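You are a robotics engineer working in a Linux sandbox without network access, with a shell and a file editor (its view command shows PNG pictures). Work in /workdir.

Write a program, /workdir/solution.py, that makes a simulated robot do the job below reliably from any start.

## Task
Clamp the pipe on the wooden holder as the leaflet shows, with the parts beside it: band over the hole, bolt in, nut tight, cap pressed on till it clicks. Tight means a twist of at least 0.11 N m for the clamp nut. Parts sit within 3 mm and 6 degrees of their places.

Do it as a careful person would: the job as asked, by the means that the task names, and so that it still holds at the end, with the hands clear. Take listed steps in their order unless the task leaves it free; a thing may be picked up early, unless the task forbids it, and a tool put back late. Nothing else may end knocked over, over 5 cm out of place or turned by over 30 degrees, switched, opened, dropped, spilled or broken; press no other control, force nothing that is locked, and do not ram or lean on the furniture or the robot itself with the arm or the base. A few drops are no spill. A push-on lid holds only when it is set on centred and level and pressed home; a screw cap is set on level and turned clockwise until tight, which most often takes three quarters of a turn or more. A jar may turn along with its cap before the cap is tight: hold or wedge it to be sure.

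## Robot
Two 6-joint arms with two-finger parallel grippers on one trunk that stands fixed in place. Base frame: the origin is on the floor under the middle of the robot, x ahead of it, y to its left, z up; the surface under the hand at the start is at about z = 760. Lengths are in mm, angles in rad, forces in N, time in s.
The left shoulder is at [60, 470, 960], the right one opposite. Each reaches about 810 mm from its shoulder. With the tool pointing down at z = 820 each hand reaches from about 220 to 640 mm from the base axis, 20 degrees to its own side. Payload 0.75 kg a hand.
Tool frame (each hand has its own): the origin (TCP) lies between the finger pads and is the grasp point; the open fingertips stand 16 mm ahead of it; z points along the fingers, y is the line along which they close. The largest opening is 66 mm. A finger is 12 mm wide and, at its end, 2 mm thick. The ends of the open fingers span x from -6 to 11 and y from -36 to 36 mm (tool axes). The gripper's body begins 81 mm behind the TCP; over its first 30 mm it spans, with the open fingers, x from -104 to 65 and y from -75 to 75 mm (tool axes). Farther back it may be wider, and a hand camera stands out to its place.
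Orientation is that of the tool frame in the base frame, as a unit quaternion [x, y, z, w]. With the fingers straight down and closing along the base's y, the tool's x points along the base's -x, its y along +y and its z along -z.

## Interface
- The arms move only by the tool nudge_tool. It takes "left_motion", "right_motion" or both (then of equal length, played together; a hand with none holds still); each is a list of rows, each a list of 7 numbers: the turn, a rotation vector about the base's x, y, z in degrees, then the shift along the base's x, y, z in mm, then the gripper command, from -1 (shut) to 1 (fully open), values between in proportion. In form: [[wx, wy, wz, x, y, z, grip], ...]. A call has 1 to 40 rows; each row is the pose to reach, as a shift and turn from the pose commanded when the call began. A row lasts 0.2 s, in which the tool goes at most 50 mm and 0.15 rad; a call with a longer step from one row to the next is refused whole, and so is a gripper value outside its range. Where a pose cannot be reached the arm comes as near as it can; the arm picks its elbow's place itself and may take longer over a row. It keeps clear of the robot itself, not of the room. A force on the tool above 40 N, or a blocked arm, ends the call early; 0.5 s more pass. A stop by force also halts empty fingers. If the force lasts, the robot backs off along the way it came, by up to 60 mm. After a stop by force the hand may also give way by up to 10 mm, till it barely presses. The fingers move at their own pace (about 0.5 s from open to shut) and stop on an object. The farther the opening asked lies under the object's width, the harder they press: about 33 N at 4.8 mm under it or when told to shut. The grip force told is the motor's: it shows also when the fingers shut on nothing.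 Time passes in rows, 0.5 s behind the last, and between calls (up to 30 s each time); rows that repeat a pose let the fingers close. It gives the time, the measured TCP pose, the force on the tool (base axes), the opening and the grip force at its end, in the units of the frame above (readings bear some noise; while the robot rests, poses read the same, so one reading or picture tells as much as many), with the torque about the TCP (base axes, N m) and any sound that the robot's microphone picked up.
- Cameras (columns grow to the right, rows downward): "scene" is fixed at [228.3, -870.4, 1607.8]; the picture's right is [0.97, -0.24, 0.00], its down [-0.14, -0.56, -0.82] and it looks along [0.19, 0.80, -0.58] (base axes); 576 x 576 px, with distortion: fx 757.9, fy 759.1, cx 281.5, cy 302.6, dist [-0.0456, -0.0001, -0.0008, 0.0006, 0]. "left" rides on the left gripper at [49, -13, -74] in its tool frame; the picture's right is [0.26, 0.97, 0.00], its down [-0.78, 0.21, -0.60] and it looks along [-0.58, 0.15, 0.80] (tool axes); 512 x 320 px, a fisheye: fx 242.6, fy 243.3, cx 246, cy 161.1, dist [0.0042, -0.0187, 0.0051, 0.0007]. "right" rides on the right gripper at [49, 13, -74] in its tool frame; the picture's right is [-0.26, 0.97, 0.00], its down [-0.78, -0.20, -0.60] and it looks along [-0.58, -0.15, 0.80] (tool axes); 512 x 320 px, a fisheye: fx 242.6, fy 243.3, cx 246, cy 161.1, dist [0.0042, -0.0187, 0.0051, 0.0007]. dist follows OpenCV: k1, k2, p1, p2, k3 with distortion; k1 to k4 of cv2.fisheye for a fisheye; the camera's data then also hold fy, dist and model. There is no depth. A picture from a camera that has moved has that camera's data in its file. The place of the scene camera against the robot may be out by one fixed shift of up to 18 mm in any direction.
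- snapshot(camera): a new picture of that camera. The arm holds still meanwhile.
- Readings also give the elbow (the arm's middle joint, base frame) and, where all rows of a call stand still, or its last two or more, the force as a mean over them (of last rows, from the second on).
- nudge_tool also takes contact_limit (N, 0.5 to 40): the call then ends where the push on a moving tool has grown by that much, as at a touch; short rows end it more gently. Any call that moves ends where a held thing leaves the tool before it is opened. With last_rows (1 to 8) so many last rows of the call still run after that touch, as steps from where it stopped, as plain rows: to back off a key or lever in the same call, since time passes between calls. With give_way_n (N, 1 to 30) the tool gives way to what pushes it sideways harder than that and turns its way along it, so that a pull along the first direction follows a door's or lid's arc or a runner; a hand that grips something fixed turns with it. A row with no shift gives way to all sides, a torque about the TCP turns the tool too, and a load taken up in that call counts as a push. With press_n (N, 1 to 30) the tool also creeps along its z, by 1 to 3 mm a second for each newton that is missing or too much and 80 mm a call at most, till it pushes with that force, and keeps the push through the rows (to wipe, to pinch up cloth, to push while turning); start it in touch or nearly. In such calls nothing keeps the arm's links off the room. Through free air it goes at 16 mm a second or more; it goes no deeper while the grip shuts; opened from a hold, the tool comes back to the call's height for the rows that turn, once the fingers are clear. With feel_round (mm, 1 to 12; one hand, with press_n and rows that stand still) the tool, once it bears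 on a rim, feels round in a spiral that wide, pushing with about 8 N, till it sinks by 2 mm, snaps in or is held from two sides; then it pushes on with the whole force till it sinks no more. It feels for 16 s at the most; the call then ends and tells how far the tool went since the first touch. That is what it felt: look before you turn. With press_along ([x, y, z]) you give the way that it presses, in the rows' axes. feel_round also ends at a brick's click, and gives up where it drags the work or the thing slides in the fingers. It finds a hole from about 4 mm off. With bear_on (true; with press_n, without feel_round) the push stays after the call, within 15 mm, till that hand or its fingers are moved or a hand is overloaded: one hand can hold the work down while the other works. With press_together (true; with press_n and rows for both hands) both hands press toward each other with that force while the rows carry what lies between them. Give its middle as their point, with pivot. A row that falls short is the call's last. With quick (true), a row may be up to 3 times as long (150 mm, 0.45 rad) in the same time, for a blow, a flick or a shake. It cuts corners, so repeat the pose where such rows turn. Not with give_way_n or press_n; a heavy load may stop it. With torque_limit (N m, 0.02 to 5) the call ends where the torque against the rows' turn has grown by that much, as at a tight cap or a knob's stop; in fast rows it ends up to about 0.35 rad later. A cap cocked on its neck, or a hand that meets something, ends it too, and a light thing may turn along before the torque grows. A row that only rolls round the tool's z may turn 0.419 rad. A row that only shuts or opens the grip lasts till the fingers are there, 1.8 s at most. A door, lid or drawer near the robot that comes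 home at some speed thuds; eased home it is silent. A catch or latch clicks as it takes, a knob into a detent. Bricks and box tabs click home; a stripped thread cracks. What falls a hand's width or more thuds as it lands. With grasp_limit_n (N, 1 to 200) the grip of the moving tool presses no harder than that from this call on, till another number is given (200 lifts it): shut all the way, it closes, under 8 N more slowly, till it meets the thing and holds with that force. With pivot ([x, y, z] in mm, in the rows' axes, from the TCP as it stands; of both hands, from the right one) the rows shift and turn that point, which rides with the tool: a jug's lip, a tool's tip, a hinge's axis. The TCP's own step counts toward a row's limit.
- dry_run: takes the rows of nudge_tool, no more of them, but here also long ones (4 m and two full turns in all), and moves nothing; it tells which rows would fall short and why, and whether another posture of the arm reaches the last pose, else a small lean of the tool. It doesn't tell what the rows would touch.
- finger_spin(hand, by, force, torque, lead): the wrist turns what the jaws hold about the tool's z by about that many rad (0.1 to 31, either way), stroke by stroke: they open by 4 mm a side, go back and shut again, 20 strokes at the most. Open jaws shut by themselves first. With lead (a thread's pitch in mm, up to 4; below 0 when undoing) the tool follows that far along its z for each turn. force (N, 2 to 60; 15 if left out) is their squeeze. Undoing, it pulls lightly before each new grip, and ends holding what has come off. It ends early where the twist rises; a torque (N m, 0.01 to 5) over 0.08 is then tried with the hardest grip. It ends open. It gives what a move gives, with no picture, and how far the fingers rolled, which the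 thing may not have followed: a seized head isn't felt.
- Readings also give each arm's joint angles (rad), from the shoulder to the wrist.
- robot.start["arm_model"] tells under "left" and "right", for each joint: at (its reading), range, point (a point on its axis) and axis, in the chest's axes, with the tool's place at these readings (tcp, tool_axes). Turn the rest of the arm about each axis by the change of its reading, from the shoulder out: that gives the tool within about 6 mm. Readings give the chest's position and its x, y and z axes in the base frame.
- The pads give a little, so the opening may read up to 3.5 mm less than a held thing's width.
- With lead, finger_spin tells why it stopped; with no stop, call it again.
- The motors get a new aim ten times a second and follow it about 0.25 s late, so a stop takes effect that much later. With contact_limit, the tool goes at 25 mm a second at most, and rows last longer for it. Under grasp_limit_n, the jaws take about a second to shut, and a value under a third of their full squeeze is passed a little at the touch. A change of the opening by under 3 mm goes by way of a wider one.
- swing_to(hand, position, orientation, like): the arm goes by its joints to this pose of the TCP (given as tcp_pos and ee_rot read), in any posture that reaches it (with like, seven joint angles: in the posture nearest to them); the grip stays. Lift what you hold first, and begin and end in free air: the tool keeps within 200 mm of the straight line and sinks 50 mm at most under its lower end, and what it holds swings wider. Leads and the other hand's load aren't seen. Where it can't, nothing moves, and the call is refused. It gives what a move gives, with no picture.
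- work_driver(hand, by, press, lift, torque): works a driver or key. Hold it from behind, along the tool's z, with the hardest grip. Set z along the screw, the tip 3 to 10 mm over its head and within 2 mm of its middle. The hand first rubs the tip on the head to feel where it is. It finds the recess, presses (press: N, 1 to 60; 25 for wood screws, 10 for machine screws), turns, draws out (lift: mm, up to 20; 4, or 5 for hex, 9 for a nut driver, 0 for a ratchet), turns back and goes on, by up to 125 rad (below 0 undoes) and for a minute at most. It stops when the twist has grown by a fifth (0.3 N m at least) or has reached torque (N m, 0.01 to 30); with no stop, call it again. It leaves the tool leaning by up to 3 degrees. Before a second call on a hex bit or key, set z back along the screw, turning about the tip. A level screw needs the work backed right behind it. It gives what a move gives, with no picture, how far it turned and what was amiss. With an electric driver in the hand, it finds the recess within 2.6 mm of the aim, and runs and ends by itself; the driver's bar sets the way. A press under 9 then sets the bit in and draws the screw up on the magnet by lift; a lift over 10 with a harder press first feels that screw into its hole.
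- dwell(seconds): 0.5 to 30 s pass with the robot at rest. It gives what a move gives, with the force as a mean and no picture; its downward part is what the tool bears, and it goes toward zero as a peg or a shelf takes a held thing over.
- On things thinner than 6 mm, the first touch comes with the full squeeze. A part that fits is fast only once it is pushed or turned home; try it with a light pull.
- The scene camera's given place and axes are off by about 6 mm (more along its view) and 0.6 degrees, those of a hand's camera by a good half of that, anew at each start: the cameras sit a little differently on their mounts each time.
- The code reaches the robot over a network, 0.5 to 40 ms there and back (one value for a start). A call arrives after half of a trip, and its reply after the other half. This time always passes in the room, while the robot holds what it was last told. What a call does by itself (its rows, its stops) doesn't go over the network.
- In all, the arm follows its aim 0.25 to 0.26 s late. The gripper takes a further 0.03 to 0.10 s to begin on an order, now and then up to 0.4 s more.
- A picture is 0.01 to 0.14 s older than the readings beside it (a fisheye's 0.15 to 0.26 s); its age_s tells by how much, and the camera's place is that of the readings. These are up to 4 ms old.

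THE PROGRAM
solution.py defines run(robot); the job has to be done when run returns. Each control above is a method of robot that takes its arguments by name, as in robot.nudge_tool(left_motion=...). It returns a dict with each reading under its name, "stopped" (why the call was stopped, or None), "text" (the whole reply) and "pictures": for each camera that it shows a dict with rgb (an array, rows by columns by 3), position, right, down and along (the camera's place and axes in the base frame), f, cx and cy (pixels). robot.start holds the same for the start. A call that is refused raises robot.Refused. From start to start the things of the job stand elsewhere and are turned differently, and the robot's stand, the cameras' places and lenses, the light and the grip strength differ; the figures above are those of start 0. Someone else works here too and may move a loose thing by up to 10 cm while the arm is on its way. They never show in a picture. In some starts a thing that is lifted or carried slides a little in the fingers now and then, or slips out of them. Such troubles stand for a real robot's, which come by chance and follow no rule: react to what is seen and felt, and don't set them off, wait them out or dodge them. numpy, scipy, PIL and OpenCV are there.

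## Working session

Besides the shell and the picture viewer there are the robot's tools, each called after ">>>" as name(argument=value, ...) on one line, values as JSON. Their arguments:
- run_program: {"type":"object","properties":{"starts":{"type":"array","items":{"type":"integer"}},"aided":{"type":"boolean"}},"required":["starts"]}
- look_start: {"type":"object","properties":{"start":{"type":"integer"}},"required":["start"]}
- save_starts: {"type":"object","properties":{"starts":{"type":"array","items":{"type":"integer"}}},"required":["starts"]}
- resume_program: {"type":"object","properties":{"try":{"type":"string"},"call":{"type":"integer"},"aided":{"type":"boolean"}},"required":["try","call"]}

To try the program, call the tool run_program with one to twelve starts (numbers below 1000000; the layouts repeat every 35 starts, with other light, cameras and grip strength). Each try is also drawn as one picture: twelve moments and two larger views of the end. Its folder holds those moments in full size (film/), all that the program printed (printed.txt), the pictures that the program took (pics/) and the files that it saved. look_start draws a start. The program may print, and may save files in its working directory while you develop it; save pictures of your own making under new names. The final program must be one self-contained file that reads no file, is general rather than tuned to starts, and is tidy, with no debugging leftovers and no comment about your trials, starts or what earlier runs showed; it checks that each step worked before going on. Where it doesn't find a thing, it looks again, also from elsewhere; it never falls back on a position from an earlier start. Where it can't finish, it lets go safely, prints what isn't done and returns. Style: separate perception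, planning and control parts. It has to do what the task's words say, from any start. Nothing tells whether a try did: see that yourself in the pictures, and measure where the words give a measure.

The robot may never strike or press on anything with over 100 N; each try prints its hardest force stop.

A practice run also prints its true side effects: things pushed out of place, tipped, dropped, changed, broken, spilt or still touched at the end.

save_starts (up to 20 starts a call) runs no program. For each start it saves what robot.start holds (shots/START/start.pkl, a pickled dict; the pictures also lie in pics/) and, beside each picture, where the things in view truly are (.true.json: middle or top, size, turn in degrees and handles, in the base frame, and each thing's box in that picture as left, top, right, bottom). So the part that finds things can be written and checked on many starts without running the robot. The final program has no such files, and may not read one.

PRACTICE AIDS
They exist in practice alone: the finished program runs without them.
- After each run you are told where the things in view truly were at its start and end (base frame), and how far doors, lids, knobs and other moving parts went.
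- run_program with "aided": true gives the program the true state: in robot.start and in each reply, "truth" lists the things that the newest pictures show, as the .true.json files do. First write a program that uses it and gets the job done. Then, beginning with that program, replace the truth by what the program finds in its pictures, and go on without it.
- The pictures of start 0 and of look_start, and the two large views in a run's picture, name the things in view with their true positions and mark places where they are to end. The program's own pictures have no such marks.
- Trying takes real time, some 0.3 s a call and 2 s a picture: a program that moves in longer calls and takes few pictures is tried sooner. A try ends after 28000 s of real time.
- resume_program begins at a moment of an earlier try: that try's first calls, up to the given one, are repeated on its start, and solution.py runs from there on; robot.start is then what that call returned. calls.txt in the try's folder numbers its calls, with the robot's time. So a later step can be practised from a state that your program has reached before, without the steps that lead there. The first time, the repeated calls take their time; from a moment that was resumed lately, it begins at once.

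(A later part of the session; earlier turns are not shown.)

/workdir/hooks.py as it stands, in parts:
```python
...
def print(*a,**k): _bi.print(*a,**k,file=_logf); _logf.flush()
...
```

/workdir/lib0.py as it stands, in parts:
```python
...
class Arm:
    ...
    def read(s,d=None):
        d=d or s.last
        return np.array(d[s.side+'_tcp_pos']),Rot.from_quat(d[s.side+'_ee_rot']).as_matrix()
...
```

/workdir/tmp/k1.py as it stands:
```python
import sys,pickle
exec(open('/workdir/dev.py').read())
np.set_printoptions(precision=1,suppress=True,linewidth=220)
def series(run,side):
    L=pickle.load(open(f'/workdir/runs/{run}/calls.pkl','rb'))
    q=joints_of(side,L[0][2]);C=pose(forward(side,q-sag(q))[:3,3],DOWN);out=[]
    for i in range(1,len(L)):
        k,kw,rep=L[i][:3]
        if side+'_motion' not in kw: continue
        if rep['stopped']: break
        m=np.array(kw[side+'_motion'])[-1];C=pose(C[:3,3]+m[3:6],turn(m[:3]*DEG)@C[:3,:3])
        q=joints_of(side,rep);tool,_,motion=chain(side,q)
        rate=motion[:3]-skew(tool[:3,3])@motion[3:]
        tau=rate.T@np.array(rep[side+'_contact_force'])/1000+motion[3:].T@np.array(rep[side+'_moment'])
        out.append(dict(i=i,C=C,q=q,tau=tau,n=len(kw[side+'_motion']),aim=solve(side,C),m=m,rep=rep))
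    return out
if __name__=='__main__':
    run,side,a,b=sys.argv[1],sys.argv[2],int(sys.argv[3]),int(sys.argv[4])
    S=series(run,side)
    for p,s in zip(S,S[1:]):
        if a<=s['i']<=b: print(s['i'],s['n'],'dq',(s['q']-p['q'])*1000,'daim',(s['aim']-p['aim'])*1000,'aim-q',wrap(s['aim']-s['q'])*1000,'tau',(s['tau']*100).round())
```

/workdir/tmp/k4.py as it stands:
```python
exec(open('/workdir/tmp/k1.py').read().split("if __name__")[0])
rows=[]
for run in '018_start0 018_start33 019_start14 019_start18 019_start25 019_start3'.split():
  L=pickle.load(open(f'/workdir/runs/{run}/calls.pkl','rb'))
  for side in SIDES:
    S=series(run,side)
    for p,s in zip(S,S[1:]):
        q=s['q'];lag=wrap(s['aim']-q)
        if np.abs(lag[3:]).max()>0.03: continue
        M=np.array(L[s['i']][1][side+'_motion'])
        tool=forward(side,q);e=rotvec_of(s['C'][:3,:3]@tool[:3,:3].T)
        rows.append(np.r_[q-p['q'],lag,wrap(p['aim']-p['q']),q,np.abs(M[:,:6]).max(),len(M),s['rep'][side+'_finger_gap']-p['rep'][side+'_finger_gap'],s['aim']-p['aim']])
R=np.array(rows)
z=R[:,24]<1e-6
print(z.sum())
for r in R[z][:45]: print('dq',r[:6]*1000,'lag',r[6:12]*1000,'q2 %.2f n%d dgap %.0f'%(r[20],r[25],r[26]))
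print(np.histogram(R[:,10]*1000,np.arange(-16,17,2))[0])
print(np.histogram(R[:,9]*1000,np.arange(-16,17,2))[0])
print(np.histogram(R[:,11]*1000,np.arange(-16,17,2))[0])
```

```bash
cd /workdir && for r in 018_start0 018_start33 019_start14 019_start25 019_start6 019_start7; do echo "== $r"; awk '/HOOK_BAND/{p=1} /FIT_NUT/{p=0} p' runs/$r/log.txt | grep -v holder | awk '/band (ok|NO)/{b=$7" "$8" "$9" "$10" E"$13" "$14; if($3=="band")bb=$4" "$5" "$9" "$11} /bolt (ok|NO)/{n++; if(n%2==0) print $1,$8,$9,$10,$11,$12,"T",$17,$18,"| band",bb; next} /^[A-Z]/{print $1}' | cut -c1-110 | head -24; done
```

```text
== 018_start0
HOOK_BAND
#168 (-60.1 -40.2 29.7) t1 y90 T t3 y90 | band ok 0.41 -39.3 r-5.7
#175 (-50.0 -39.3 31.3) t0 y90 T t3 y90 | band ok 0.38 -39.5 r-5.7
#178 (-47.7 -39.1 41.9) t1 y90 T t3 y90 | band ok 0.35 -38.7 r6.4
#181 (-44.9 -41.2 48.3) t1 y90 T t3 y90 | band ok 0.29 -39.6 r13.5
#185 (-41.6 -37.3 42.4) t1 y90 T t2 y90 | band ok 0.31 -37.2 r7.5
CARRY_BAND
#188 (-44.7 -5.7 43.0) t0 y90 T t3 y90 | band ok 0.35 -4.8 r2.0
#191 (-40.9 -0.3 43.2) t0 y90 T t3 y90 | band ok 0.34 0.6 r5.9
#194 (-34.1 -1.0 41.5) t0 y90 T t3 y90 | band ok 0.33 0.0 r7.5
#197 (-33.3 -0.2 37.7) t0 y90 T t3 y89 | band ok 0.33 0.1 r5.2
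#202 (-34.1 0.6 38.5) t0 y90 T t0 y90 | band ok 0.40 0.5 r0.7
== 018_start33
HOOK_BAND
#153 (-59.4 -40.3 30.8) t1 y-0 T t2 y-92 | band ok 0.39 -37.7 r-5.1
#164 (-50.0 -39.0 31.4) t0 y0 T t3 y-91 | band ok 0.37 -37.7 r-5.2
#167 (-48.6 -39.9 39.0) t1 y-0 T t3 y-92 | band ok 0.33 -39.8 r0.6
#170 (-44.0 -38.1 42.9) t1 y0 T t3 y-92 | band ok 0.33 -38.6 r7.0
CARRY_BAND
#173 (-40.8 -2.7 42.6) t1 y-1 T t4 y-93 | band ok 0.30 -2.9 r7.2
#176 (-40.5 -0.1 42.8) t0 y-0 T t5 y-92 | band ok 0.27 -0.3 r5.0
#179 (-36.0 2.6 40.1) t1 y1 T t4 y-91 | band ok 0.29 2.3 r3.8
#183 (-33.6 2.1 40.2) t1 y0 T t4 y-91 | band ok 0.25 2.0 r4.3
#186 (-33.6 1.2 40.6) t1 y-0 T t4 y-91 | band ok 0.28 1.2 r4.5
#191 (-34.6 0.7 38.0) t1 y-0 T t0 y-89 | band ok 0.34 0.8 r-0.1
== 019_start14
HOOK_BAND
#129 (-61.4 -40.3 30.1) t0 y-0 T t2 y-7 | band ok 0.38 -38.6 r-5.3
#139 (-50.5 -40.1 31.2) t1 y0 T t3 y-7 | band ok 0.33 -38.8 r-5.4
#142 (-48.0 -38.5 37.3) t1 y0 T t2 y-7 | band ok 0.30 -39.2 r1.1
WRIGGLE
#145 (-42.5 -38.5 44.6) t0 y-0 T t3 y-7 | band ok 0.27 -39.3 r-2.3
CARRY_BAND
#148 (-41.5 -2.7 39.3) t0 y-0 T t3 y-7 | band ok 0.34 -2.8 r6.2
#151 (-41.6 1.6 41.1) t0 y0 T t4 y-7 | band ok 0.31 1.5 r9.0
#154 (-40.9 2.5 42.6) t0 y0 T t3 y-7 | band ok 0.34 1.9 r4.8
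#157 (-40.8 0.7 43.0) t0 y0 T t4 y-7 | band ok 0.32 0.3 r7.7
WRIGGLE
#160 (-37.3 -1.5 37.3) t1 y-0 T t10 y-7 | band ok 0.33 -0.9 r5.0
#164 (-31.6 -1.2 38.3) t0 y-0 T t15 y0 | band ok 0.30 -0.4 r1.7
#167 (-31.9 -0.7 38.9) t2 y0 T t15 y-1 | band ok 0.32 -0.3 r2.8
#172 (-35.3 -0.4 38.5) t1 y-0 T t0 y-1 | band ok 0.34 -0.7 r-0.3
== 019_start25
HOOK_BAND
#194 (-62.2 -39.9 31.3) t2 y0 T t3 y6 | band ok 0.42 -37.8 r-5.4
#202 (-49.8 -39.5 31.8) t0 y0 T t1 y6 | band ok 0.38 -37.8 r-5.4
#205 (-48.5 -38.8 38.5) t1 y-0 T t1 y6 | band ok 0.36 -38.7 r1.9
WRIGGLE
#208 (-43.3 -39.7 43.1) t0 y-0 T t1 y6 | band ok 0.35 -38.9 r5.6
CARRY_BAND
#211 (-43.1 -3.9 38.1) t0 y0 T t1 y6 | band ok 0.37 -3.5 r2.2
#214 (-43.0 0.2 42.0) t0 y-0 T t1 y6 | band ok 0.34 0.5 r9.9
WRIGGLE
#217 (-32.7 -0.9 41.1) t0 y0 T t9 y5 | band ok 0.38 -0.5 r5.5
#220 (-31.9 -1.3 39.1) t0 y-0 T t9 y5 | band ok 0.38 -1.1 r5.1
#225 (-31.9 -1.0 38.0) t0 y-0 T t0 y4 | band ok 0.39 -1.1 r-0.0
== 019_start6
HOOK_BAND
#138 (-60.2 -39.0 30.1) t0 y0 T t2 y98 | band ok 0.36 -37.7 r-6.0
#144 (-49.1 -38.3 32.2) t1 y0 T t2 y98 | band ok 0.35 -37.6 r-5.9
#147 (-47.1 -35.6 42.8) t0 y0 T t2 y98 | band ok 0.29 -35.4 r6.2
WRIGGLE
#150 (-44.1 -35.3 39.8) t1 y0 T t2 y99 | band ok 0.29 -34.8 r3.6
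CARRY_BAND
#153 (-43.1 -3.6 40.7) t1 y0 T t3 y98 | band ok 0.30 -3.3 r7.9
#156 (-42.4 0.5 40.9) t1 y0 T t3 y98 | band ok 0.26 0.7 r8.8
WRIGGLE
#159 (-38.2 3.1 37.6) t0 y1 T t11 y98 | band ok 0.26 2.7 r2.8
#163 (-31.4 0.4 38.7) t1 y-0 T t16 y92 | band ok 0.28 1.2 r7.8
#166 (-31.2 0.0 38.0) t0 y-0 T t16 y92 | band ok 0.27 0.5 r6.8
#171 (-31.2 0.7 37.6) t1 y-0 T t0 y92 | band ok 0.33 0.6 r-0.8
== 019_start7
HOOK_BAND
#180 (-61.4 -39.6 28.9) t0 y-90 T t2 y-80 | band ok 0.38 -37.3 r-5.5
#190 (-55.9 -43.3 34.9) t0 y-90 T t2 y-80 | band ok 0.39 -39.0 r-5.4
#193 (-44.5 -37.4 38.4) t1 y-90 T t1 y-79 | band ok 0.32 -37.1 r1.4
WRIGGLE
#196 (-44.4 -38.8 42.7) t1 y-90 T t2 y-79 | band ok 0.34 -38.1 r8.2
CARRY_BAND
```

```bash
cd /workdir && cat > tmp/k7.py <<'EOF'
exec(open('/workdir/tmp/k4.py').read().split("z=R[:,24]")[0])
np.set_printoptions(precision=2,suppress=True,linewidth=220)
for lab,m in (('zero',R[:,24]<1e-6),('small 1 row',(R[:,24]>1e-6)&(R[:,25]==1)&(np.abs(R[:,27:32]).max(1)<0.03)),('mid',(R[:,25]>1)&(R[:,24]>1e-6)&(np.abs(R[:,27:33]).max(1)<0.2)),('big',np.abs(R[:,27:32]).max(1)>0.2)):
  for j in(3,4,5):
    F=np.c_[np.ones(m.sum()),R[m,12+j]*1000,np.clip(R[m,27:33]*1000,-25,25),R[m,13]*1000+22,R[m,14]*1000+11];y=R[m,6+j]*1000
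    c=np.linalg.lstsq(F,y,rcond=None)[0];print(lab,m.sum(),'j',j,'const, prev lag',c[:2],'daim',c[2:8],'lags12',c[8:],'sd %.1f -> %.1f'%(y.std(),(y-F@c).std()))
EOF
./py tmp/k7.py
```

```text
zero 140 j 3 const, prev lag [0.2  0.65] daim [0. 0. 0. 0. 0. 0.] lags12 [-0.03  0.01] sd 4.0 -> 3.0
zero 140 j 4 const, prev lag [0.31 0.49] daim [-0.  0.  0.  0.  0.  0.] lags12 [-0.02 -0.03] sd 5.0 -> 4.1
zero 140 j 5 const, prev lag [-0.28  0.75] daim [-0.  0.  0.  0.  0.  0.] lags12 [ 0.06 -0.04] sd 6.6 -> 3.4
small 1 row 308 j 3 const, prev lag [-0.21  0.34] daim [-0.01  0.03  0.01  0.25  0.04 -0.  ] lags12 [0.05 0.02] sd 4.3 -> 3.2
small 1 row 308 j 4 const, prev lag [0.61 0.34] daim [ 0.17  0.03  0.   -0.03  0.2  -0.05] lags12 [ 0.   -0.12] sd 5.4 -> 4.4
small 1 row 308 j 5 const, prev lag [-1.    0.56] daim [-0.05 -0.01 -0.03  0.11 -0.08  0.53] lags12 [0.02 0.01] sd 6.9 -> 4.0
mid 244 j 3 const, prev lag [0.26 0.44] daim [ 0.02 -0.01  0.01  0.17  0.    0.03] lags12 [-0.02 -0.05] sd 5.3 -> 4.4
mid 244 j 4 const, prev lag [-0.33  0.41] daim [-0.01  0.02 -0.03 -0.05  0.06 -0.01] lags12 [0.03 0.15] sd 5.9 -> 5.3
mid 244 j 5 const, prev lag [-0.21  0.43] daim [-0.08  0.02 -0.    0.03  0.02  0.29] lags12 [0.03 0.03] sd 7.8 -> 5.3
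big 314 j 3 const, prev lag [0.11 0.16] daim [-0.01 -0.03 -0.04  0.06 -0.    0.  ] lags12 [-0.03 -0.09] sd 4.5 -> 4.1
big 314 j 4 const, prev lag [0.69 0.14] daim [-0.03 -0.02  0.01 -0.    0.04  0.01] lags12 [0.02 0.04] sd 5.3 -> 5.1
big 314 j 5 const, prev lag [0.02 0.42] daim [-0.02  0.01  0.02  0.01 -0.04  0.19] lags12 [0.06 0.07] sd 8.5 -> 6.4
```

```bash
cd /workdir && wc -l src/*.py hooks.py build.py && cat build.py && cat src/k_control.py
```

```text
   102 src/a_geometry.py
   390 src/b_fit.py
   148 src/c_models.py
    61 src/d_kinematics.py
   112 src/e_belief.py
   161 src/f_eyes.py
   133 src/g_search.py
   155 src/h_plan.py
   197 src/i_grasp.py
   196 src/k_control.py
   126 src/m_handling.py
   126 src/m_scout.py
    85 src/m_spanner.py
   381 src/n_job.py
    97 hooks.py
     5 build.py
  2475 total
import glob,sys
src=''.join(open(f).read() for f in sorted(glob.glob('/workdir/src/[a-z]_*.py')))
for f in sys.argv[1:]: src+='\n\n'+open(f).read()
open('/workdir/solution.py','w').write(src)
compile(src,'solution.py','exec')

# ======================================================================================
# Control: one arm
# ======================================================================================

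PLAY = np.array([5.0, 11, 7.5, 2.2, 1.0, 5.0]) * 1e-3   # an aim leads by this before its joint moves
SCATTER = np.array([1.2, 1.7, 2.5, 0, 0, 0]) * 1e-3      # how surely a big joint stops where it should
STIFFNESS = np.array([40, 200, 240, 60, 80, 15]) * 1e3   # N mm a radian
OPEN_GAP = 66.0
ROLL = np.eye(6)[5]


class Trouble(Exception):
    """A step did not work."""


def sag(q):
    """How far gravity pulls the joints from their aims."""
    return np.array([0, 0.012 * np.sin(q[1] + 0.2) + 0.010 * np.sin(q[1] + q[2]), 0.009, 0, 0, 0])


def dragged(q, aims):
    """Where friction leaves the joints after a list of aims, and how far each has gone in all."""
    gone = np.zeros(6)
    for aim in aims:
        before, q = q, np.clip(q, aim + sag(q) - PLAY, aim + sag(q) + PLAY)
        gone += np.abs(q - before)
    return q, gone


class Arm:
    """Moves one arm; poses are true poses of the tool in the base frame.

    The joints are springs with friction. lead tells how far each spring is wound; it is learned
    anew in free air and only reckoned on while the hand touches something.
    """

    def __init__(self, robot, belief, side):
        self.robot, self.belief, self.side = robot, belief, side
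        self.lead, self.holding, self.partner = np.zeros(6), None, None
        self.reply, self.heard = robot.start, ''
        self.grip = float(np.clip(2 * self.gap / OPEN_GAP - 1, -1, 1))
        picture = Picture(robot.start['pictures'][side])
        belief.add_arm(side, self._read(), inverse(forward(side, self._read())) @ picture.told)
        self.target = self.q
        self.heading = DOWN   # the orientation that the arm was last told

    @property
    def q(self):
        return self.belief.joints[self.side]

    @property
    def aim(self):
        return self.q + self.lead - sag(self.q)

    @property
    def tool(self):
        return self.belief.at(self.side)

    @property
    def gap(self):
        return self.reply[self.side + '_finger_gap']

    @property
    def force(self):
        """The force on the tool."""
        return np.array(self.reply[self.side + '_contact_force'])

    @property
    def twist(self):
        """The torque with which the wrist turns clockwise, in N m."""
        return -self.tool[:3, 2] @ self.reply[self.side + '_moment']

    def _read(self):
        """The joint angles, refined by the finer reading of the tool's place."""
        q = joints_of(self.side, self.reply)
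        tool, _, motion = chain(self.side, q)
        rate = motion[:3] - skew(tool[:3, 3]) @ motion[3:]
        miss = self.reply[self.side + '_tcp_pos'] - tool[:3, 3]
        return q + rate.T @ np.linalg.solve(rate @ rate.T + 200 ** 2 * np.eye(3), miss)

    def _notice(self, reply):
        self.reply, before = reply, self.q
        self.belief.moved(self.side, self._read())
        self.lead = self.lead - (self.q - before)

    def _play(self, aims, touching=False, **options):
        """Plays joint aims as rows; tells whether they all ran."""
        steps = [self.aim]
        for aim in aims:
            way = twist_of(inverse(forward(self.side, steps[-1])) @ forward(self.side, aim))
            n = int(max(np.linalg.norm(way[:3]) / 42, np.linalg.norm(way[3:]) / 0.14)) + 1
            steps += list(np.linspace(steps[-1], aim, n + 1)[1:])
        before, self.heard = self.q, ''
        for first in range(0, len(steps) - 1, 40):
            start, *tools = (forward(self.side, aim) for aim in steps[first:first + 41])
            askew = self.heading @ start[:3, :3].T
            turns = [askew @ rotvec_of(t[:3, :3] @ start[:3, :3].T) for t in tools]
            rows = [np.r_[w / DEG, t[:3, 3] - start[:3, 3], self.grip].tolist() for w, t in zip(turns, tools)]
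            reply = self.robot.nudge_tool(**{self.side + '_motion': rows}, **options)
            self.heading = turn(turns[-1]) @ self.heading
            self._notice(reply)
            self.partner._notice(reply)
            self.heard += str(reply.get('heard') or '')
            if reply['stopped']:
                break
        self.lead = aims[-1] + sag(self.q) - self.q
        if reply['stopped']:
            self.lead, self.target = np.zeros(6), self.q
            self.heading = forward(self.side, self.aim)[:3, :3]
        elif not touching:
            expected, gone = dragged(before, steps)
            way = self.q - before
            self.lead = np.select([gone > np.abs(expected - before) + 0.005, np.abs(way) > 0.0022],
                                  [aims[-1] + sag(expected) - expected, np.sign(way) * PLAY],
                                  np.clip(self.lead, -PLAY, PLAY))
        if self.holding and (self.gap < 3 or 'left the tool' in (reply['stopped'] or '')):
            raise Trouble(f'the {self.holding} slipped out of the fingers')
        return not reply['stopped']

    def follow(self, path, rest=0, touching=False, **options):
        """Goes through joint readings, leading each joint by the play of its friction."""
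        last, lead, aims = self.target if touching else self.q, np.clip(self.lead, -PLAY, PLAY), []
        for q in path:
            lead = lead + (np.sign(q - last) * PLAY - lead) * np.minimum(0.9, np.abs(q - last) / 0.002)
            lead = np.where(q == last, 0.6 * lead, lead)
            last = self.target = q
            aims.append(q + lead - sag(q))
        return self._play(aims + aims[-1:] * rest, touching, **options)

    def line(self, goals, pace=20.0, touching=False, **options):
        """Goes straight to a pose, or through several, by pace mm a row."""
        tools = [self.belief.tool_at(self.side, self.target) if touching else self.tool]
        for goal in np.reshape(goals, (-1, 4, 4)):
            start = tools[-1]
            way = twist_of(inverse(start) @ goal)
            n = int(max(np.linalg.norm(way[:3]), 120 * np.linalg.norm(way[3:])) / pace) + 1
            tools += [slerp(start, goal, (k + 1) / n) for k in range(n)]
        path = self.belief.joints_for(self.side, tools[1:])
        path[:, 5] = np.unwrap(np.r_[self.q[5], path[:, 5]])[1:].clip(-3.1, 3.1)
        return self.follow(path, touching=touching, **options)

    def _rate(self, spot):
        """How a point that rides with the tool moves with the joints, and how the tool turns."""
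        motion = chain(self.side, self.q + self.belief.values[self.side + ' arm'])[2]
        return motion[:3] - skew(spot) @ motion[3:], motion[3:]

    def _errors(self, goal, point):
        """A point's miss of its goal, with turns counted at 30 mm, and its rate by the joints."""
        spot = apply(self.tool, point)
        shifts, turning = self._rate(spot)
        return np.r_[apply(goal, point) - spot, 30 * rotvec_of(goal[:3, :3] @ self.tool[:3, :3].T)], \
            np.vstack([shifts, 30 * turning])

    def miss(self, goal, point=(0, 0, TIP_Z)):
        return np.linalg.norm(self._errors(goal, point)[0])

    def settle(self, goal, within=1.0, point=(0, 0, TIP_Z), tries=8):
        """Corrects what friction leaves over, sparing the big joints where the wrist will do."""
        for attempt in range(tries):
            miss, rate = self._errors(goal, point)
            if np.linalg.norm(miss) < within * (1 + 0.15 * attempt):
                return True
            options = []
            for used in itertools.product((0, 1), (0, 1), (0, 1), [1], [1], [1]):
                moves = rate * used
                step = np.linalg.solve(moves.T @ moves + 12 ** 2 * np.eye(6), moves.T @ miss) * used
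                left = np.sum((miss - rate @ step) ** 2) + np.sum((moves * SCATTER) ** 2)
                options.append((left, step))
            step = min(options, key=lambda option: option[0])[1]
            step[2] = max(step[2], min(0, STRAIGHTEST - self.q[2]))
            n = int(np.abs(step).sum() / 0.06) + 1
            self.follow(np.linspace(self.q, self.q + step, n + 1)[1:])
        return self.miss(goal, point) < 2 * within

    def roll(self, angle, **options):
        """Turns the last joint alone; tells whether it went all the way."""
        self.target = self.target + angle * ROLL
        steps = np.linspace(0, angle, int(abs(angle) / 0.135) + 2)[1:]
        return self._play(self.aim + np.outer(steps, ROLL), touching=True, **options)

    def push(self, force, spot, rows=6):
        """Winds the joints so that the hand presses with this force where it bears on something."""
        torque = self._rate(spot)[0].T @ force
        lead = torque / STIFFNESS + np.clip(torque / STIFFNESS, -PLAY, PLAY)
        self.target = self.q
        return self._play(np.linspace(self.aim, self.q + lead - sag(self.q), rows + 1)[1:], touching=True)

    def relax(self):
        """Unwinds the joints, so that the hand stays where it is when it lets go."""
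        return self.push(np.zeros(3), self.tool[:3, 3], 2)

    def set_gap(self, gap, rows=2, **options):
        self.grip = float(np.clip(2 * gap / OPEN_GAP - 1, -1, 1))
        self._play([self.aim] * rows, touching=True, **options)
        return self.gap
```

```bash
cd /workdir && cat src/a_geometry.py src/d_kinematics.py src/e_belief.py
```

```text
"""Clamp the pipe on the wooden holder: band over the hole, bolt in, nut tight, cap on.

The program has five parts: geometry, perception, planning, control and the job itself.
Lengths are in mm and angles in rad unless a name says degrees; poses are 4 x 4 matrices.
"""
import itertools

import cv2
import numpy as np
from scipy.spatial import ConvexHull
from scipy.spatial.transform import Rotation

# ======================================================================================
# Geometry
# ======================================================================================

X, Y, Z = np.eye(3)
DEG = np.pi / 180


def unit(v):
    v = np.asarray(v, float)
    return v / (np.linalg.norm(v, axis=-1, keepdims=True) + 1e-12)


def turn(rotvec):
    return cv2.Rodrigues(np.asarray(rotvec, float))[0]


def rotvec_of(rot):
    return Rotation.from_matrix(rot).as_rotvec()


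def pose(pos=(0, 0, 0), rot=None):
    t = np.eye(4)
    t[:3, 3] = pos
    if rot is not None:
        t[:3, :3] = rot
    return t


def spin(axis, angle):
    return pose(rot=turn(np.asarray(axis, float) * angle))


def inverse(t):
    return pose(-t[:3, :3].T @ t[:3, 3], t[:3, :3].T)


def apply(t, points):
    return np.asarray(points, float) @ t[:3, :3].T + t[:3, 3]


def twist_pose(d):
    """The pose of a small motion given as (shift, rotation vector)."""
    return pose(d[:3], turn(d[3:]))


def twist_of(t):
    return np.r_[t[:3, 3], rotvec_of(t[:3, :3])]


def skew(v):
    return np.array([[0, -v[2], v[1]], [v[2], 0, -v[0]], [-v[1], v[0], 0]])


def adjoint(t):
    """Carries a small motion from the frame t into the frame that t is given in."""
    rot = t[:3, :3]
    return np.block([[rot, skew(t[:3, 3]) @ rot], [np.zeros((3, 3)), rot]])


def spread(shift, degrees):
    """Covariance of a pose from its standard deviations in mm and degrees."""
    return np.diag(np.r_[np.ones(3) * shift, np.ones(3) * DEG * degrees] ** 2)


def carried(t, cov):
    a = adjoint(t)
    return a @ cov @ a.T


def wrap(angle, period=2 * np.pi):
    return (angle + period / 2) % period - period / 2


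def yaw_of(t):
    return np.arctan2(t[1, 0] - t[0, 1], t[0, 0] + t[1, 1])


def frame_along(axis):
    """A rotation whose z is the given axis."""
    z = unit(axis)
    x = unit(np.cross(Y if abs(z[1]) < 0.9 else -Z, z))
    return np.array([x, np.cross(z, x), z]).T


def slerp(a, b, s):
    """The pose at the share s of the straight way from a to b."""
    rot = turn(s * rotvec_of(b[:3, :3] @ a[:3, :3].T)) @ a[:3, :3]
    return pose(a[:3, 3] + s * (b[:3, 3] - a[:3, 3]), rot)


# ======================================================================================
# Geometry of the arms
# ======================================================================================

SIDES = ('left', 'right')
SHOULDERS = {'left': np.array([60.0, 470, 960]), 'right': np.array([60.0, -470, 960])}
UPPER_ARM, FOREARM, HAND = np.array([59.55, 0, 300]), 300.0, 199.7
STRAIGHTEST = 0.42   # the elbow is never told to go straighter
JOINT_LOW = np.array([-2.9, -1.7, 0.53, -2.2, 0.15, -2.95])
JOINT_HIGH = np.array([2.9, 1.195, 2.75, 2.2, 2.1, 2.95])
DOWN = np.diag([-1.0, 1.0, -1.0])


def other_side(side):
    return SIDES[1 - SIDES.index(side)]


def joints_of(side, reply):
    """The six joint angles of a reply, signed alike for both arms."""
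    q = np.array(reply[side + '_joint angles'], float)[[0, 1, 3, 4, 5, 6]]
    return q * (-1, 1, 1, -1, 1, -1) if side == 'left' else q


def chain(side, q):
    """The tool's pose, the joints' places, and each joint's motion as (shift, turn) columns."""
    at, rot, places, axes = SHOULDERS[side], np.eye(3), [], []
    for angle, axis, link in zip(q, (Z, Y, Y, Z, Y, Z),
                                 (0 * Z, UPPER_ARM, FOREARM * Z, 0 * Z, 0 * Z, HAND * Z)):
        places.append(at)
        axes.append(rot @ axis)
        rot = rot @ turn(axis * angle)
        at = at + rot @ link
    return pose(at, rot), np.array(places), np.hstack([np.cross(places, axes), axes]).T


def forward(side, q):
    return chain(side, q)[0]


def solve(side, tools):
    """Joint angles for one tool pose or a stack of them; beyond reach, the nearest."""
    tools = np.asarray(tools)
    rot = tools[..., :3, :3]
    x, y, z = np.moveaxis(tools[..., :3, 3] - HAND * rot[..., 2] - SHOULDERS[side], -1, 0)
    waist, out = np.arctan2(y, x), np.hypot(x, y)
    upper, skewed = np.linalg.norm(UPPER_ARM), np.arctan2(UPPER_ARM[0], UPPER_ARM[2])
    bend = np.arccos(np.clip((out ** 2 + z ** 2 - upper ** 2 - FOREARM ** 2)
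                             / (2 * upper * FOREARM), -1, np.cos(STRAIGHTEST - skewed)))
    lean = np.arctan2(out, z) - np.arctan2(FOREARM * np.sin(bend), upper + FOREARM * np.cos(bend))
    c, s, cw, sw = np.cos(lean + bend), np.sin(lean + bend), np.cos(waist), np.sin(waist)
    forearm = np.array([[cw * c, sw * c, -s], [-sw, cw, 0 * c], [cw * s, sw * s, c]])
    m = np.moveaxis(forearm, (0, 1), (-2, -1)) @ rot
    return np.stack([waist, lean - skewed, bend + skewed, np.arctan2(m[..., 1, 2], m[..., 0, 2]),
                     np.arccos(np.clip(m[..., 2, 2], -1, 1)),
                     np.arctan2(m[..., 2, 1], -m[..., 2, 0])], -1)


def joint_room(q):
    """How far the nearest joint is from the end of its useful range; below 0 out of reach."""
    return np.minimum(q - JOINT_LOW, JOINT_HIGH - q).min(-1)

# ======================================================================================
# Perception: one Kalman filter for the arms' hidden errors and the places of the things
# ======================================================================================

JOINT_OFFSETS = np.diag([20, 22, 25, 45, 30, 60.0]) ** 2 * 1e-6
WOBBLE = spread(0.9, 0.3)   # what joint offsets leave unexplained; it changes with the posture
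MOUNT_ERROR = spread(2.8, 0.35)
FIT_ERROR = spread(0.15, 0.15)


class Belief:
    """A tree of frames: each tool hangs on its arm, and cameras and things on any frame."""

    def __init__(self):
        self.slots, self.parents, self.values, self.joints = {}, {}, {}, {}
        self.cov, self.known = np.zeros((0, 0)), set()

    def add_arm(self, side, q, mount):
        self.joints[side] = q
        self.put(side + ' arm', None, np.zeros(6), JOINT_OFFSETS)
        self.put(side, side + ' arm', np.eye(4), WOBBLE)
        self.put(side + ' camera', side, mount, MOUNT_ERROR)

    def put(self, name, parent, value, cov):
        """Sets a frame anew, forgetting all that was known of it."""
        if name not in self.slots:
            self.slots[name] = slice(len(self.cov), len(self.cov) + 6)
            self.cov = np.pad(self.cov, (0, 6))
        slot = self.slots[name]
        self.known.add(name)
        self.parents[name], self.values[name] = parent, value
        self.cov[slot], self.cov[:, slot] = 0, 0
        self.cov[slot, slot] = cov

    def loosen(self, name, cov):
        self.cov[self.slots[name], self.slots[name]] += cov

    def drop(self, name):
        """Nothing is known of this thing's place any more."""
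        self.known.discard(name)

    def reframe(self, name, change):
        """Moves a thing's own frame within the thing."""
        rate, slot = np.eye(len(self.cov)), self.slots[name]
        rate[slot, slot] = adjoint(inverse(change))
        self.cov = rate @ self.cov @ rate.T
        self.values[name] = self.values[name] @ change

    def moved(self, side, q):
        way = np.linalg.norm(q - self.joints[side])
        self.joints[side] = q
        kept, slot = np.exp(-way / 1.2 - min(way, 0.02)), self.slots[side]
        self.values[side] = twist_pose(kept * twist_of(self.values[side]))
        self.cov[slot] *= kept
        self.cov[:, slot] *= kept
        self.loosen(side, (1 - kept ** 2) * WOBBLE)

    def _trace(self, name):
        """A frame's pose in the base frame, and how it moves with the filter's state."""
        if name is None:
            return np.eye(4), np.zeros((6, len(self.cov)))
        at, rate = self._trace(self.parents[name])
        if name.endswith(' arm'):
            side = name.split()[0]
            at, _, rate[:, self.slots[name]] = chain(side, self.joints[side] + self.values[name])
        else:
            at = at @ self.values[name]
            rate[:, self.slots[name]] = adjoint(at)
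        return at, rate

    def _relation(self, frame, name):
        (a, rate_a), (b, rate_b) = self._trace(frame), self._trace(name)
        return inverse(a) @ b, adjoint(inverse(b)) @ (rate_b - rate_a)

    def at(self, name, frame=None):
        return self._relation(frame, name)[0]

    def doubt(self, name, frame=None):
        """The covariance of a thing's pose against a frame, in the thing's own axes."""
        rate = self._relation(frame, name)[1]
        return rate @ self.cov @ rate.T

    def hang(self, name, parent):
        """From now on the thing moves with this parent."""
        at, rate = self._relation(parent, name)
        change = np.eye(len(self.cov))
        change[self.slots[name]] = rate
        self.cov = change @ self.cov @ change.T
        self.parents[name], self.values[name] = parent, at

    def learn(self, frame, name, at, info, pull=np.zeros(6)):
        """Takes in that the thing was found at this pose in the frame, with this information."""
        before, step = dict(self.values), np.zeros(len(self.cov))
        for _ in range(3):
            expected, rate = self._relation(frame, name)
            shared = self.cov @ rate.T
            gain = shared @ np.linalg.inv(np.eye(6) + info @ (rate @ shared + FIT_ERROR))
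            step = gain @ (pull + info @ (twist_of(inverse(expected) @ at) + rate @ step))
            for key, slot in self.slots.items():
                self.values[key] = before[key] + step[slot] if key.endswith(' arm') \
                    else before[key] @ twist_pose(step[slot])
        self.cov -= gain @ info @ shared.T
        self.cov = (self.cov + self.cov.T) / 2

    def joints_for(self, side, tools):
        """The joint readings at which the tool truly stands at these poses."""
        return solve(side, np.asarray(tools) @ inverse(self.values[side])) \
            - self.values[side + ' arm']

    def tool_at(self, side, q):
        return forward(side, q + self.values[side + ' arm']) @ self.values[side]
```

```bash
cd /workdir && cat src/m_handling.py src/m_scout.py src/m_spanner.py
```

```text
# ======================================================================================
# Control: moving, taking and setting down
# ======================================================================================

SURE = 0.36   # the support that a part lying in plain view has at the least


class Hands:
    """Both arms with their cameras, and what they do with any part."""

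    def __init__(self, robot):
        self.robot, self.belief = robot, Belief()
        self.arms = {side: Arm(robot, self.belief, side) for side in SIDES}
        for side in SIDES:
            self.arms[side].partner = self.arms[other_side(side)]
        self.eyes = Eyes(robot, self.belief, self.arms)
        self.planner = Planner(self.belief, self.arms)
        self.chooser = Chooser(self.belief, self.planner)

    def go(self, side, goal):
        if not self.arms[side].follow(self.planner.route(side, goal), rest=2):
            raise Trouble(f'the {side} arm was stopped on its way')

    def park(self, side):
        home = pose((290, 340 if side == 'left' else -330, 1040), DOWN)
        if self.arms[side].miss(home) > 40:
            self.go(side, home)

    def make_way(self, side, tools):
        """Books these poses for an arm, and parks the other one if it is near them."""
        other = other_side(side)
        self.planner.booked = {side: list(self.belief.joints_for(side, tools)), other: []}
        if self.planner.room(other, self.arms[other].tool, ignore=BULK)[0] < 30:
            self.park(other)

    def view(self, side, point, distance, **way):
        """Brings a camera to where it sees a point; tells whether there is such a place."""
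        if self.arms[side].gap < OPEN_GAP - 8:
            self.arms[side].set_gap(OPEN_GAP, 1)
        goal = self.planner.view(side, point, distance, **way)
        if goal is not None:
            self.go(side, goal)
        return goal is not None

    def pick(self, side, name, grasp):
        """Closes a hand on a part; tells whether the part was still there."""
        arm, belief = self.arms[side], self.belief

        def goal(back=0.0):
            return pose(0.5 * back * Z) @ belief.at(name) @ grasp.at @ pose(-0.5 * back * Z)

        self.make_way(side, [goal(70), goal()])
        arm.set_gap(grasp.opening + 12, 1)
        self.go(side, goal(70))
        for back in (28, 8):
            if not self.eyes.look(side, name, least=0.8 * SURE):
                self.back_off(side)
                return False
            arm.line(goal(back), 12)
            arm.settle(goal(back), 0.3 + back / 10)
        arm.set_gap(grasp.opening, 1)
        self.eyes.look(side, name)
        arm.line(goal(2.5), 4)
        arm.settle(goal(1.5), 0.7, tries=4)
        arm.line(goal(), 4, touching=True)
        if abs(arm.set_gap(0, 3) + 0.5 - grasp.width) > 3:
            arm.set_gap(grasp.opening)
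            self.back_off(side)
            return False
        arm.holding = name
        belief.hang(name, side)
        belief.loosen(name, spread(1.0, 2.0))
        return True

    def lift(self, side):
        arm = self.arms[side]
        arm.line(pose(35 * Z) @ arm.tool, 9, rest=2)
        self.check_hold(side)

    def check_hold(self, side):
        """Sees how the part sits in the fingers, in which it may have slid or swung."""
        name, picture = self.arms[side].holding, self.eyes.picture(side)
        self.belief.loosen(name, spread(0.5, 1.5))
        if not self.eyes.see(picture, name):
            self.belief.loosen(name, spread(1.5, 5))

    def let_go(self, side, opening):
        arm, name = self.arms[side], self.arms[side].holding
        arm.relax()
        arm.holding = None
        self.belief.hang(name, 'holder')
        arm.set_gap(opening)
        self.belief.loosen(name, spread(0.8, 2.0))

    def back_off(self, side, way=45.0):
        arm = self.arms[side]
        arm.line(pose(0.5 * way * Z) @ arm.tool @ pose(-0.5 * way * Z), 8, rest=1)

    def held_at(self, side, at):
        """The tool's pose that brings the held part to a pose."""
        return at @ self.belief.at(side, self.arms[side].holding)

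    def put_down(self, side, at):
        arm, name = self.arms[side], self.arms[side].holding
        self.make_way(side, [self.held_at(side, at)])
        self.go(side, self.held_at(side, pose(25 * Z) @ at))
        self.check_hold(side)
        arm.line(self.held_at(side, pose(8 * Z) @ at), 6)
        arm.settle(self.held_at(side, pose(6 * Z) @ at), 1.5)
        for _ in range(3):
            above = self.belief.at(name)[2, 3] - at[2, 3]
            if above < 0.3:
                break
            arm.line(pose(-(above + 2.5) * Z) @ arm.tool, 2, touching=True)
        self.let_go(side, arm.gap + 14)
        self.eyes.on_table(name, pose(np.r_[self.belief.at(name)[:2, 3], at[2, 3]], at[:3, :3]), 2, 3)
        self.back_off(side)

    def lay_aside(self, side):
        """Sets down what a hand holds wherever there is room."""
        name = self.arms[side].holding
        at = self.chooser.free_place(side, name, self.arms[side].gap)
        if at is None:
            raise Trouble(f'there is no place to set the {name} down')
        self.put_down(side, at)

# ======================================================================================
# Control: moving the cameras to find things
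# ======================================================================================


class Scout:
    """Finds the things of the job, and finds them again when they are gone."""

    def __init__(self, hands):
        self.hands, self.belief, self.eyes = hands, hands.belief, hands.eyes
        self.shunned = {name: [] for name in LOOSE}   # places that proved wrong

    def on_holder(self, *point):
        return apply(self.belief.at('holder'), point)

    def picture_of(self, point, distance, sides=None, slant=0.0, **way):
        """A picture of a point from the nearer arm, the other one being out of the way."""
        hands = self.hands
        for side in sides or sorted(SIDES, key=lambda s: np.linalg.norm(SHOULDERS[s] - point)):
            hands.planner.booked = {s: [] for s in SIDES}
            hands.park(other_side(side))
            if hands.view(side, point, distance, bearing=easy_bearing(side, point) + slant, **way):
                return self.eyes.picture(side)
        return None

    def find_holder(self):
        pictures = [self.eyes.picture(side, self.hands.robot.start['pictures'][side]) for side in SIDES]
        further = (self.picture_of(np.array([x, y, TABLE_Z]), 330, slant=slant, dip=50, over=170)
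                   for x, slant in ((500, 0), (540, 25), (460, -25)) for y in (120, -20, 260))
        for picture in filter(None, itertools.chain(pictures, further)):
            self.eyes.find_holder(picture)
            if 'holder' in self.belief.known:
                self.eyes.find_leaflet(picture)
                if self.confirm_holder():
                    return
        raise Trouble('the holder was not found')

    def confirm_holder(self):
        """Looks at the holder from several sides, which also tells the errors of both arms."""
        belief, seen = self.belief, 0
        for side, slants in (('left', (20, -30)), ('right', (25, -15))):
            for slant, dip in zip(slants, (50, 38)):
                picture = self.picture_of(self.on_holder(-20, -20, 40), 210, [side], slant, dip=dip, over=90)
                seen += bool(picture and self.eyes.see(picture, 'holder', 0.3))
                if picture and 'leaflet' in belief.known:
                    self.eyes.see(picture, 'leaflet', 0.38)
                elif picture:
                    self.eyes.find_leaflet(picture)
        if seen < 2:
            belief.drop('holder')
            belief.drop('leaflet')
        return seen >= 2

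    def find_leaflet(self):
        for y, slant in ((60, 0), (0, -15), (120, 15)):
            if 'leaflet' not in self.belief.known:
                picture = self.picture_of(self.on_holder(130, y, 70), 370, None, slant, dip=28, over=150)
                if picture:
                    self.eyes.find_leaflet(picture)

    def sweep(self, survey, views):
        """Takes pictures until each open place of a survey is in so many of them."""
        points = survey.open_places()
        for _ in range(4 * views):
            lack = np.maximum(views - survey.views_of(points), 0)
            if (lack > 0).mean() < 0.06 and lack.max(initial=0) < views:
                return
            near = np.linalg.norm(points[:, None] - points, axis=2) < 130
            weights = near[(near @ lack ** 2).argmax()] * lack
            target = weights @ points / weights.sum()
            slant = (0, 30, -30)[len(survey.pictures) % 3]
            picture = self.picture_of(target, 215, None, slant, dip=62, over=100)
            if picture:
                self.eyes.see(picture, 'holder', 0.33)
                survey.add(picture)
            else:
                points = points[np.linalg.norm(points - target, axis=1) > 60]

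    def search(self, names, near=None, ways=slice(None)):
        """Finds parts on the table: round a place first, then all over, with ever more views."""
        for name in names:
            self.belief.drop(name)
        regions = [(self.on_holder(-30, -95, 0), (190, 290), ((2, 0.52), (3, 0.47), (5, 0.42)))]
        if near is not None:
            regions.insert(0, (near, (140, 140), ((2, 0.52), (3, 0.5))))
        for middle, reach, rounds in regions:
            survey = Survey(self.belief, middle, reach)
            for views, least in rounds:
                self.sweep(survey, views)
                for name in [name for name in names if name not in self.belief.known]:
                    worth, at = survey.find(name, self.shunned[name], ways)
                    if worth > least:
                        self.eyes.on_table(name, at, 4, 8)
                if self.belief.known.issuperset(names):
                    return survey
        for name in names:
            self.shunned[name] = []
        return survey

    def inspect(self, name):
        """Looks closely at a part from several sides; tells whether it is where it was thought."""
        belief, eyes = self.belief, self.eyes
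        for slant in {'bolt': (0, 40, -40), 'nut': (0, 30)}.get(name, (0,)):
            picture = self.picture_of(belief.at(name)[:3, 3] + 6 * Z, 145, None, slant, dip=50, over=45)
            if picture is None:
                continue
            if name == 'nut':
                eyes.find_flats(picture)
            if not eyes.see(picture, name, SURE):
                return False
        return True

    def locate(self, name):
        """Makes sure of a loose part's place, searching for it if need be."""
        belief = self.belief
        for _ in range(5):
            if name in belief.known and self.inspect(name):
                return
            near = belief.at(name)[:3, 3] if name in belief.slots else None
            if name in belief.known:
                self.shunned[name].append(near[:2])
            self.search([name], near)
            if name not in belief.known:
                break
        raise Trouble(f'the {name} was not found')

# ======================================================================================
# Control: running the nut down with the fingers
# ======================================================================================

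PITCH = 1.59
FLAT = np.pi / 3
THREAD_START = BOLT_Z + BOLT_H - 1.2   # the nut's height when it has just caught the thread
TIGHT = 0.19                           # N m beyond the wrist's own friction
WRIST_FRICTION = 0.08


class Spanner:
    """Turns the nut stroke by stroke with the last joint alone.

    The hand stays over the bolt's place with its fingertips just over the lug, so that every
    stroke also brings the band, which still slides freely, to its place.
    """

    def __init__(self, work):
        self.work, self.arm, self.belief = work, work.arm, work.belief
        self.lean = next((lean for lean in range(0, 14, 2)
                          if solve(work.side, self.stance(lean=lean))[2] > 0.6), 14)
        self.stroke = FLAT * (5 if self.lean < 3 else 3 if self.lean < 7 else 2)

    def stance(self, over=0.0, like=DOWN, lean=None):
        """The tool's pose for turning the nut, rolled like a given orientation."""
        spot = apply(self.belief.at('holder'), (BOLT_X - 0.7, 0, NUT_SEAT + 5.2 + over))
        across = unit(np.cross(Z, spot - SHOULDERS[self.arm.side]))
        rot = turn(-across * (self.lean if lean is None else lean) * DEG) @ DOWN
        return pose(spot, rot) @ spin(Z, yaw_of(rot.T @ like)) @ pose((2.2 - TIP_Z) * Z)

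    def book(self):
        """Keeps the other arm away from all that the hand sweeps."""
        self.work.hands.make_way(self.arm.side, self.stance(5) @ turns(8))

    @property
    def height(self):
        return self.belief.at('nut', 'holder')[2, 3]

    def take_hold(self):
        """Turns the open hand back, by whole flats, and closes it on the nut."""
        arm = self.arm
        arm.roll(-FLAT * np.round((arm.q[5] + self.stroke / 2) / FLAT - 0.3))
        goal = self.stance(like=arm.tool[:3, :3])
        if arm.miss(goal) > 4:
            arm.line(pose(1.5 * Z) @ goal, 2)
        arm.settle(goal, 1.2, tries=6)
        if not 11 < arm.set_gap(0, 6, grasp_limit_n=20) < 19:
            raise Trouble('the fingers did not find the nut')

    def release(self, turned):
        belief, eyes = self.belief, self.work.eyes
        height = max(NUT_SEAT, self.height - PITCH * turned / (2 * np.pi))
        self.arm.set_gap(25, grasp_limit_n=200)
        hand = belief.at(self.arm.side, 'holder')
        tip = apply(hand, (TIP_Z - 2) * Z)
        eyes.band_on_pipe(tip[1], 0, 2, 1)
        eyes.bolt_in_slot(min(BOLT_X, tip[0]), np.eye(4))
        eyes.nut_on_bolt(height, yaw_of(hand @ pose(rot=DOWN)))
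        self.work.look('band')

    def tighten(self):
        arm = self.arm
        for _ in range(int(18 * np.pi / self.stroke) + 4):
            self.take_hold()
            before = arm.q[5]
            free = arm.roll(min(self.stroke, 2.9 - before), torque_limit=0.1)
            tight = not free and arm.gap > 11 and self.height < NUT_SEAT + 3.5 and self.wrench()
            self.release(arm.q[5] - before)
            if tight:
                return
        raise Trouble('the nut did not get tight')

    def wrench(self):
        """Turns on by small steps with the hardest grip; tells whether the twist was reached."""
        arm = self.arm
        arm.set_gap(0, 3, grasp_limit_n=200)
        for _ in range(30):
            if arm.q[5] > 3.0:
                break
            arm.roll(2 * DEG)
            if arm.twist > TIGHT + WRIST_FRICTION:
                return True
        return False
```

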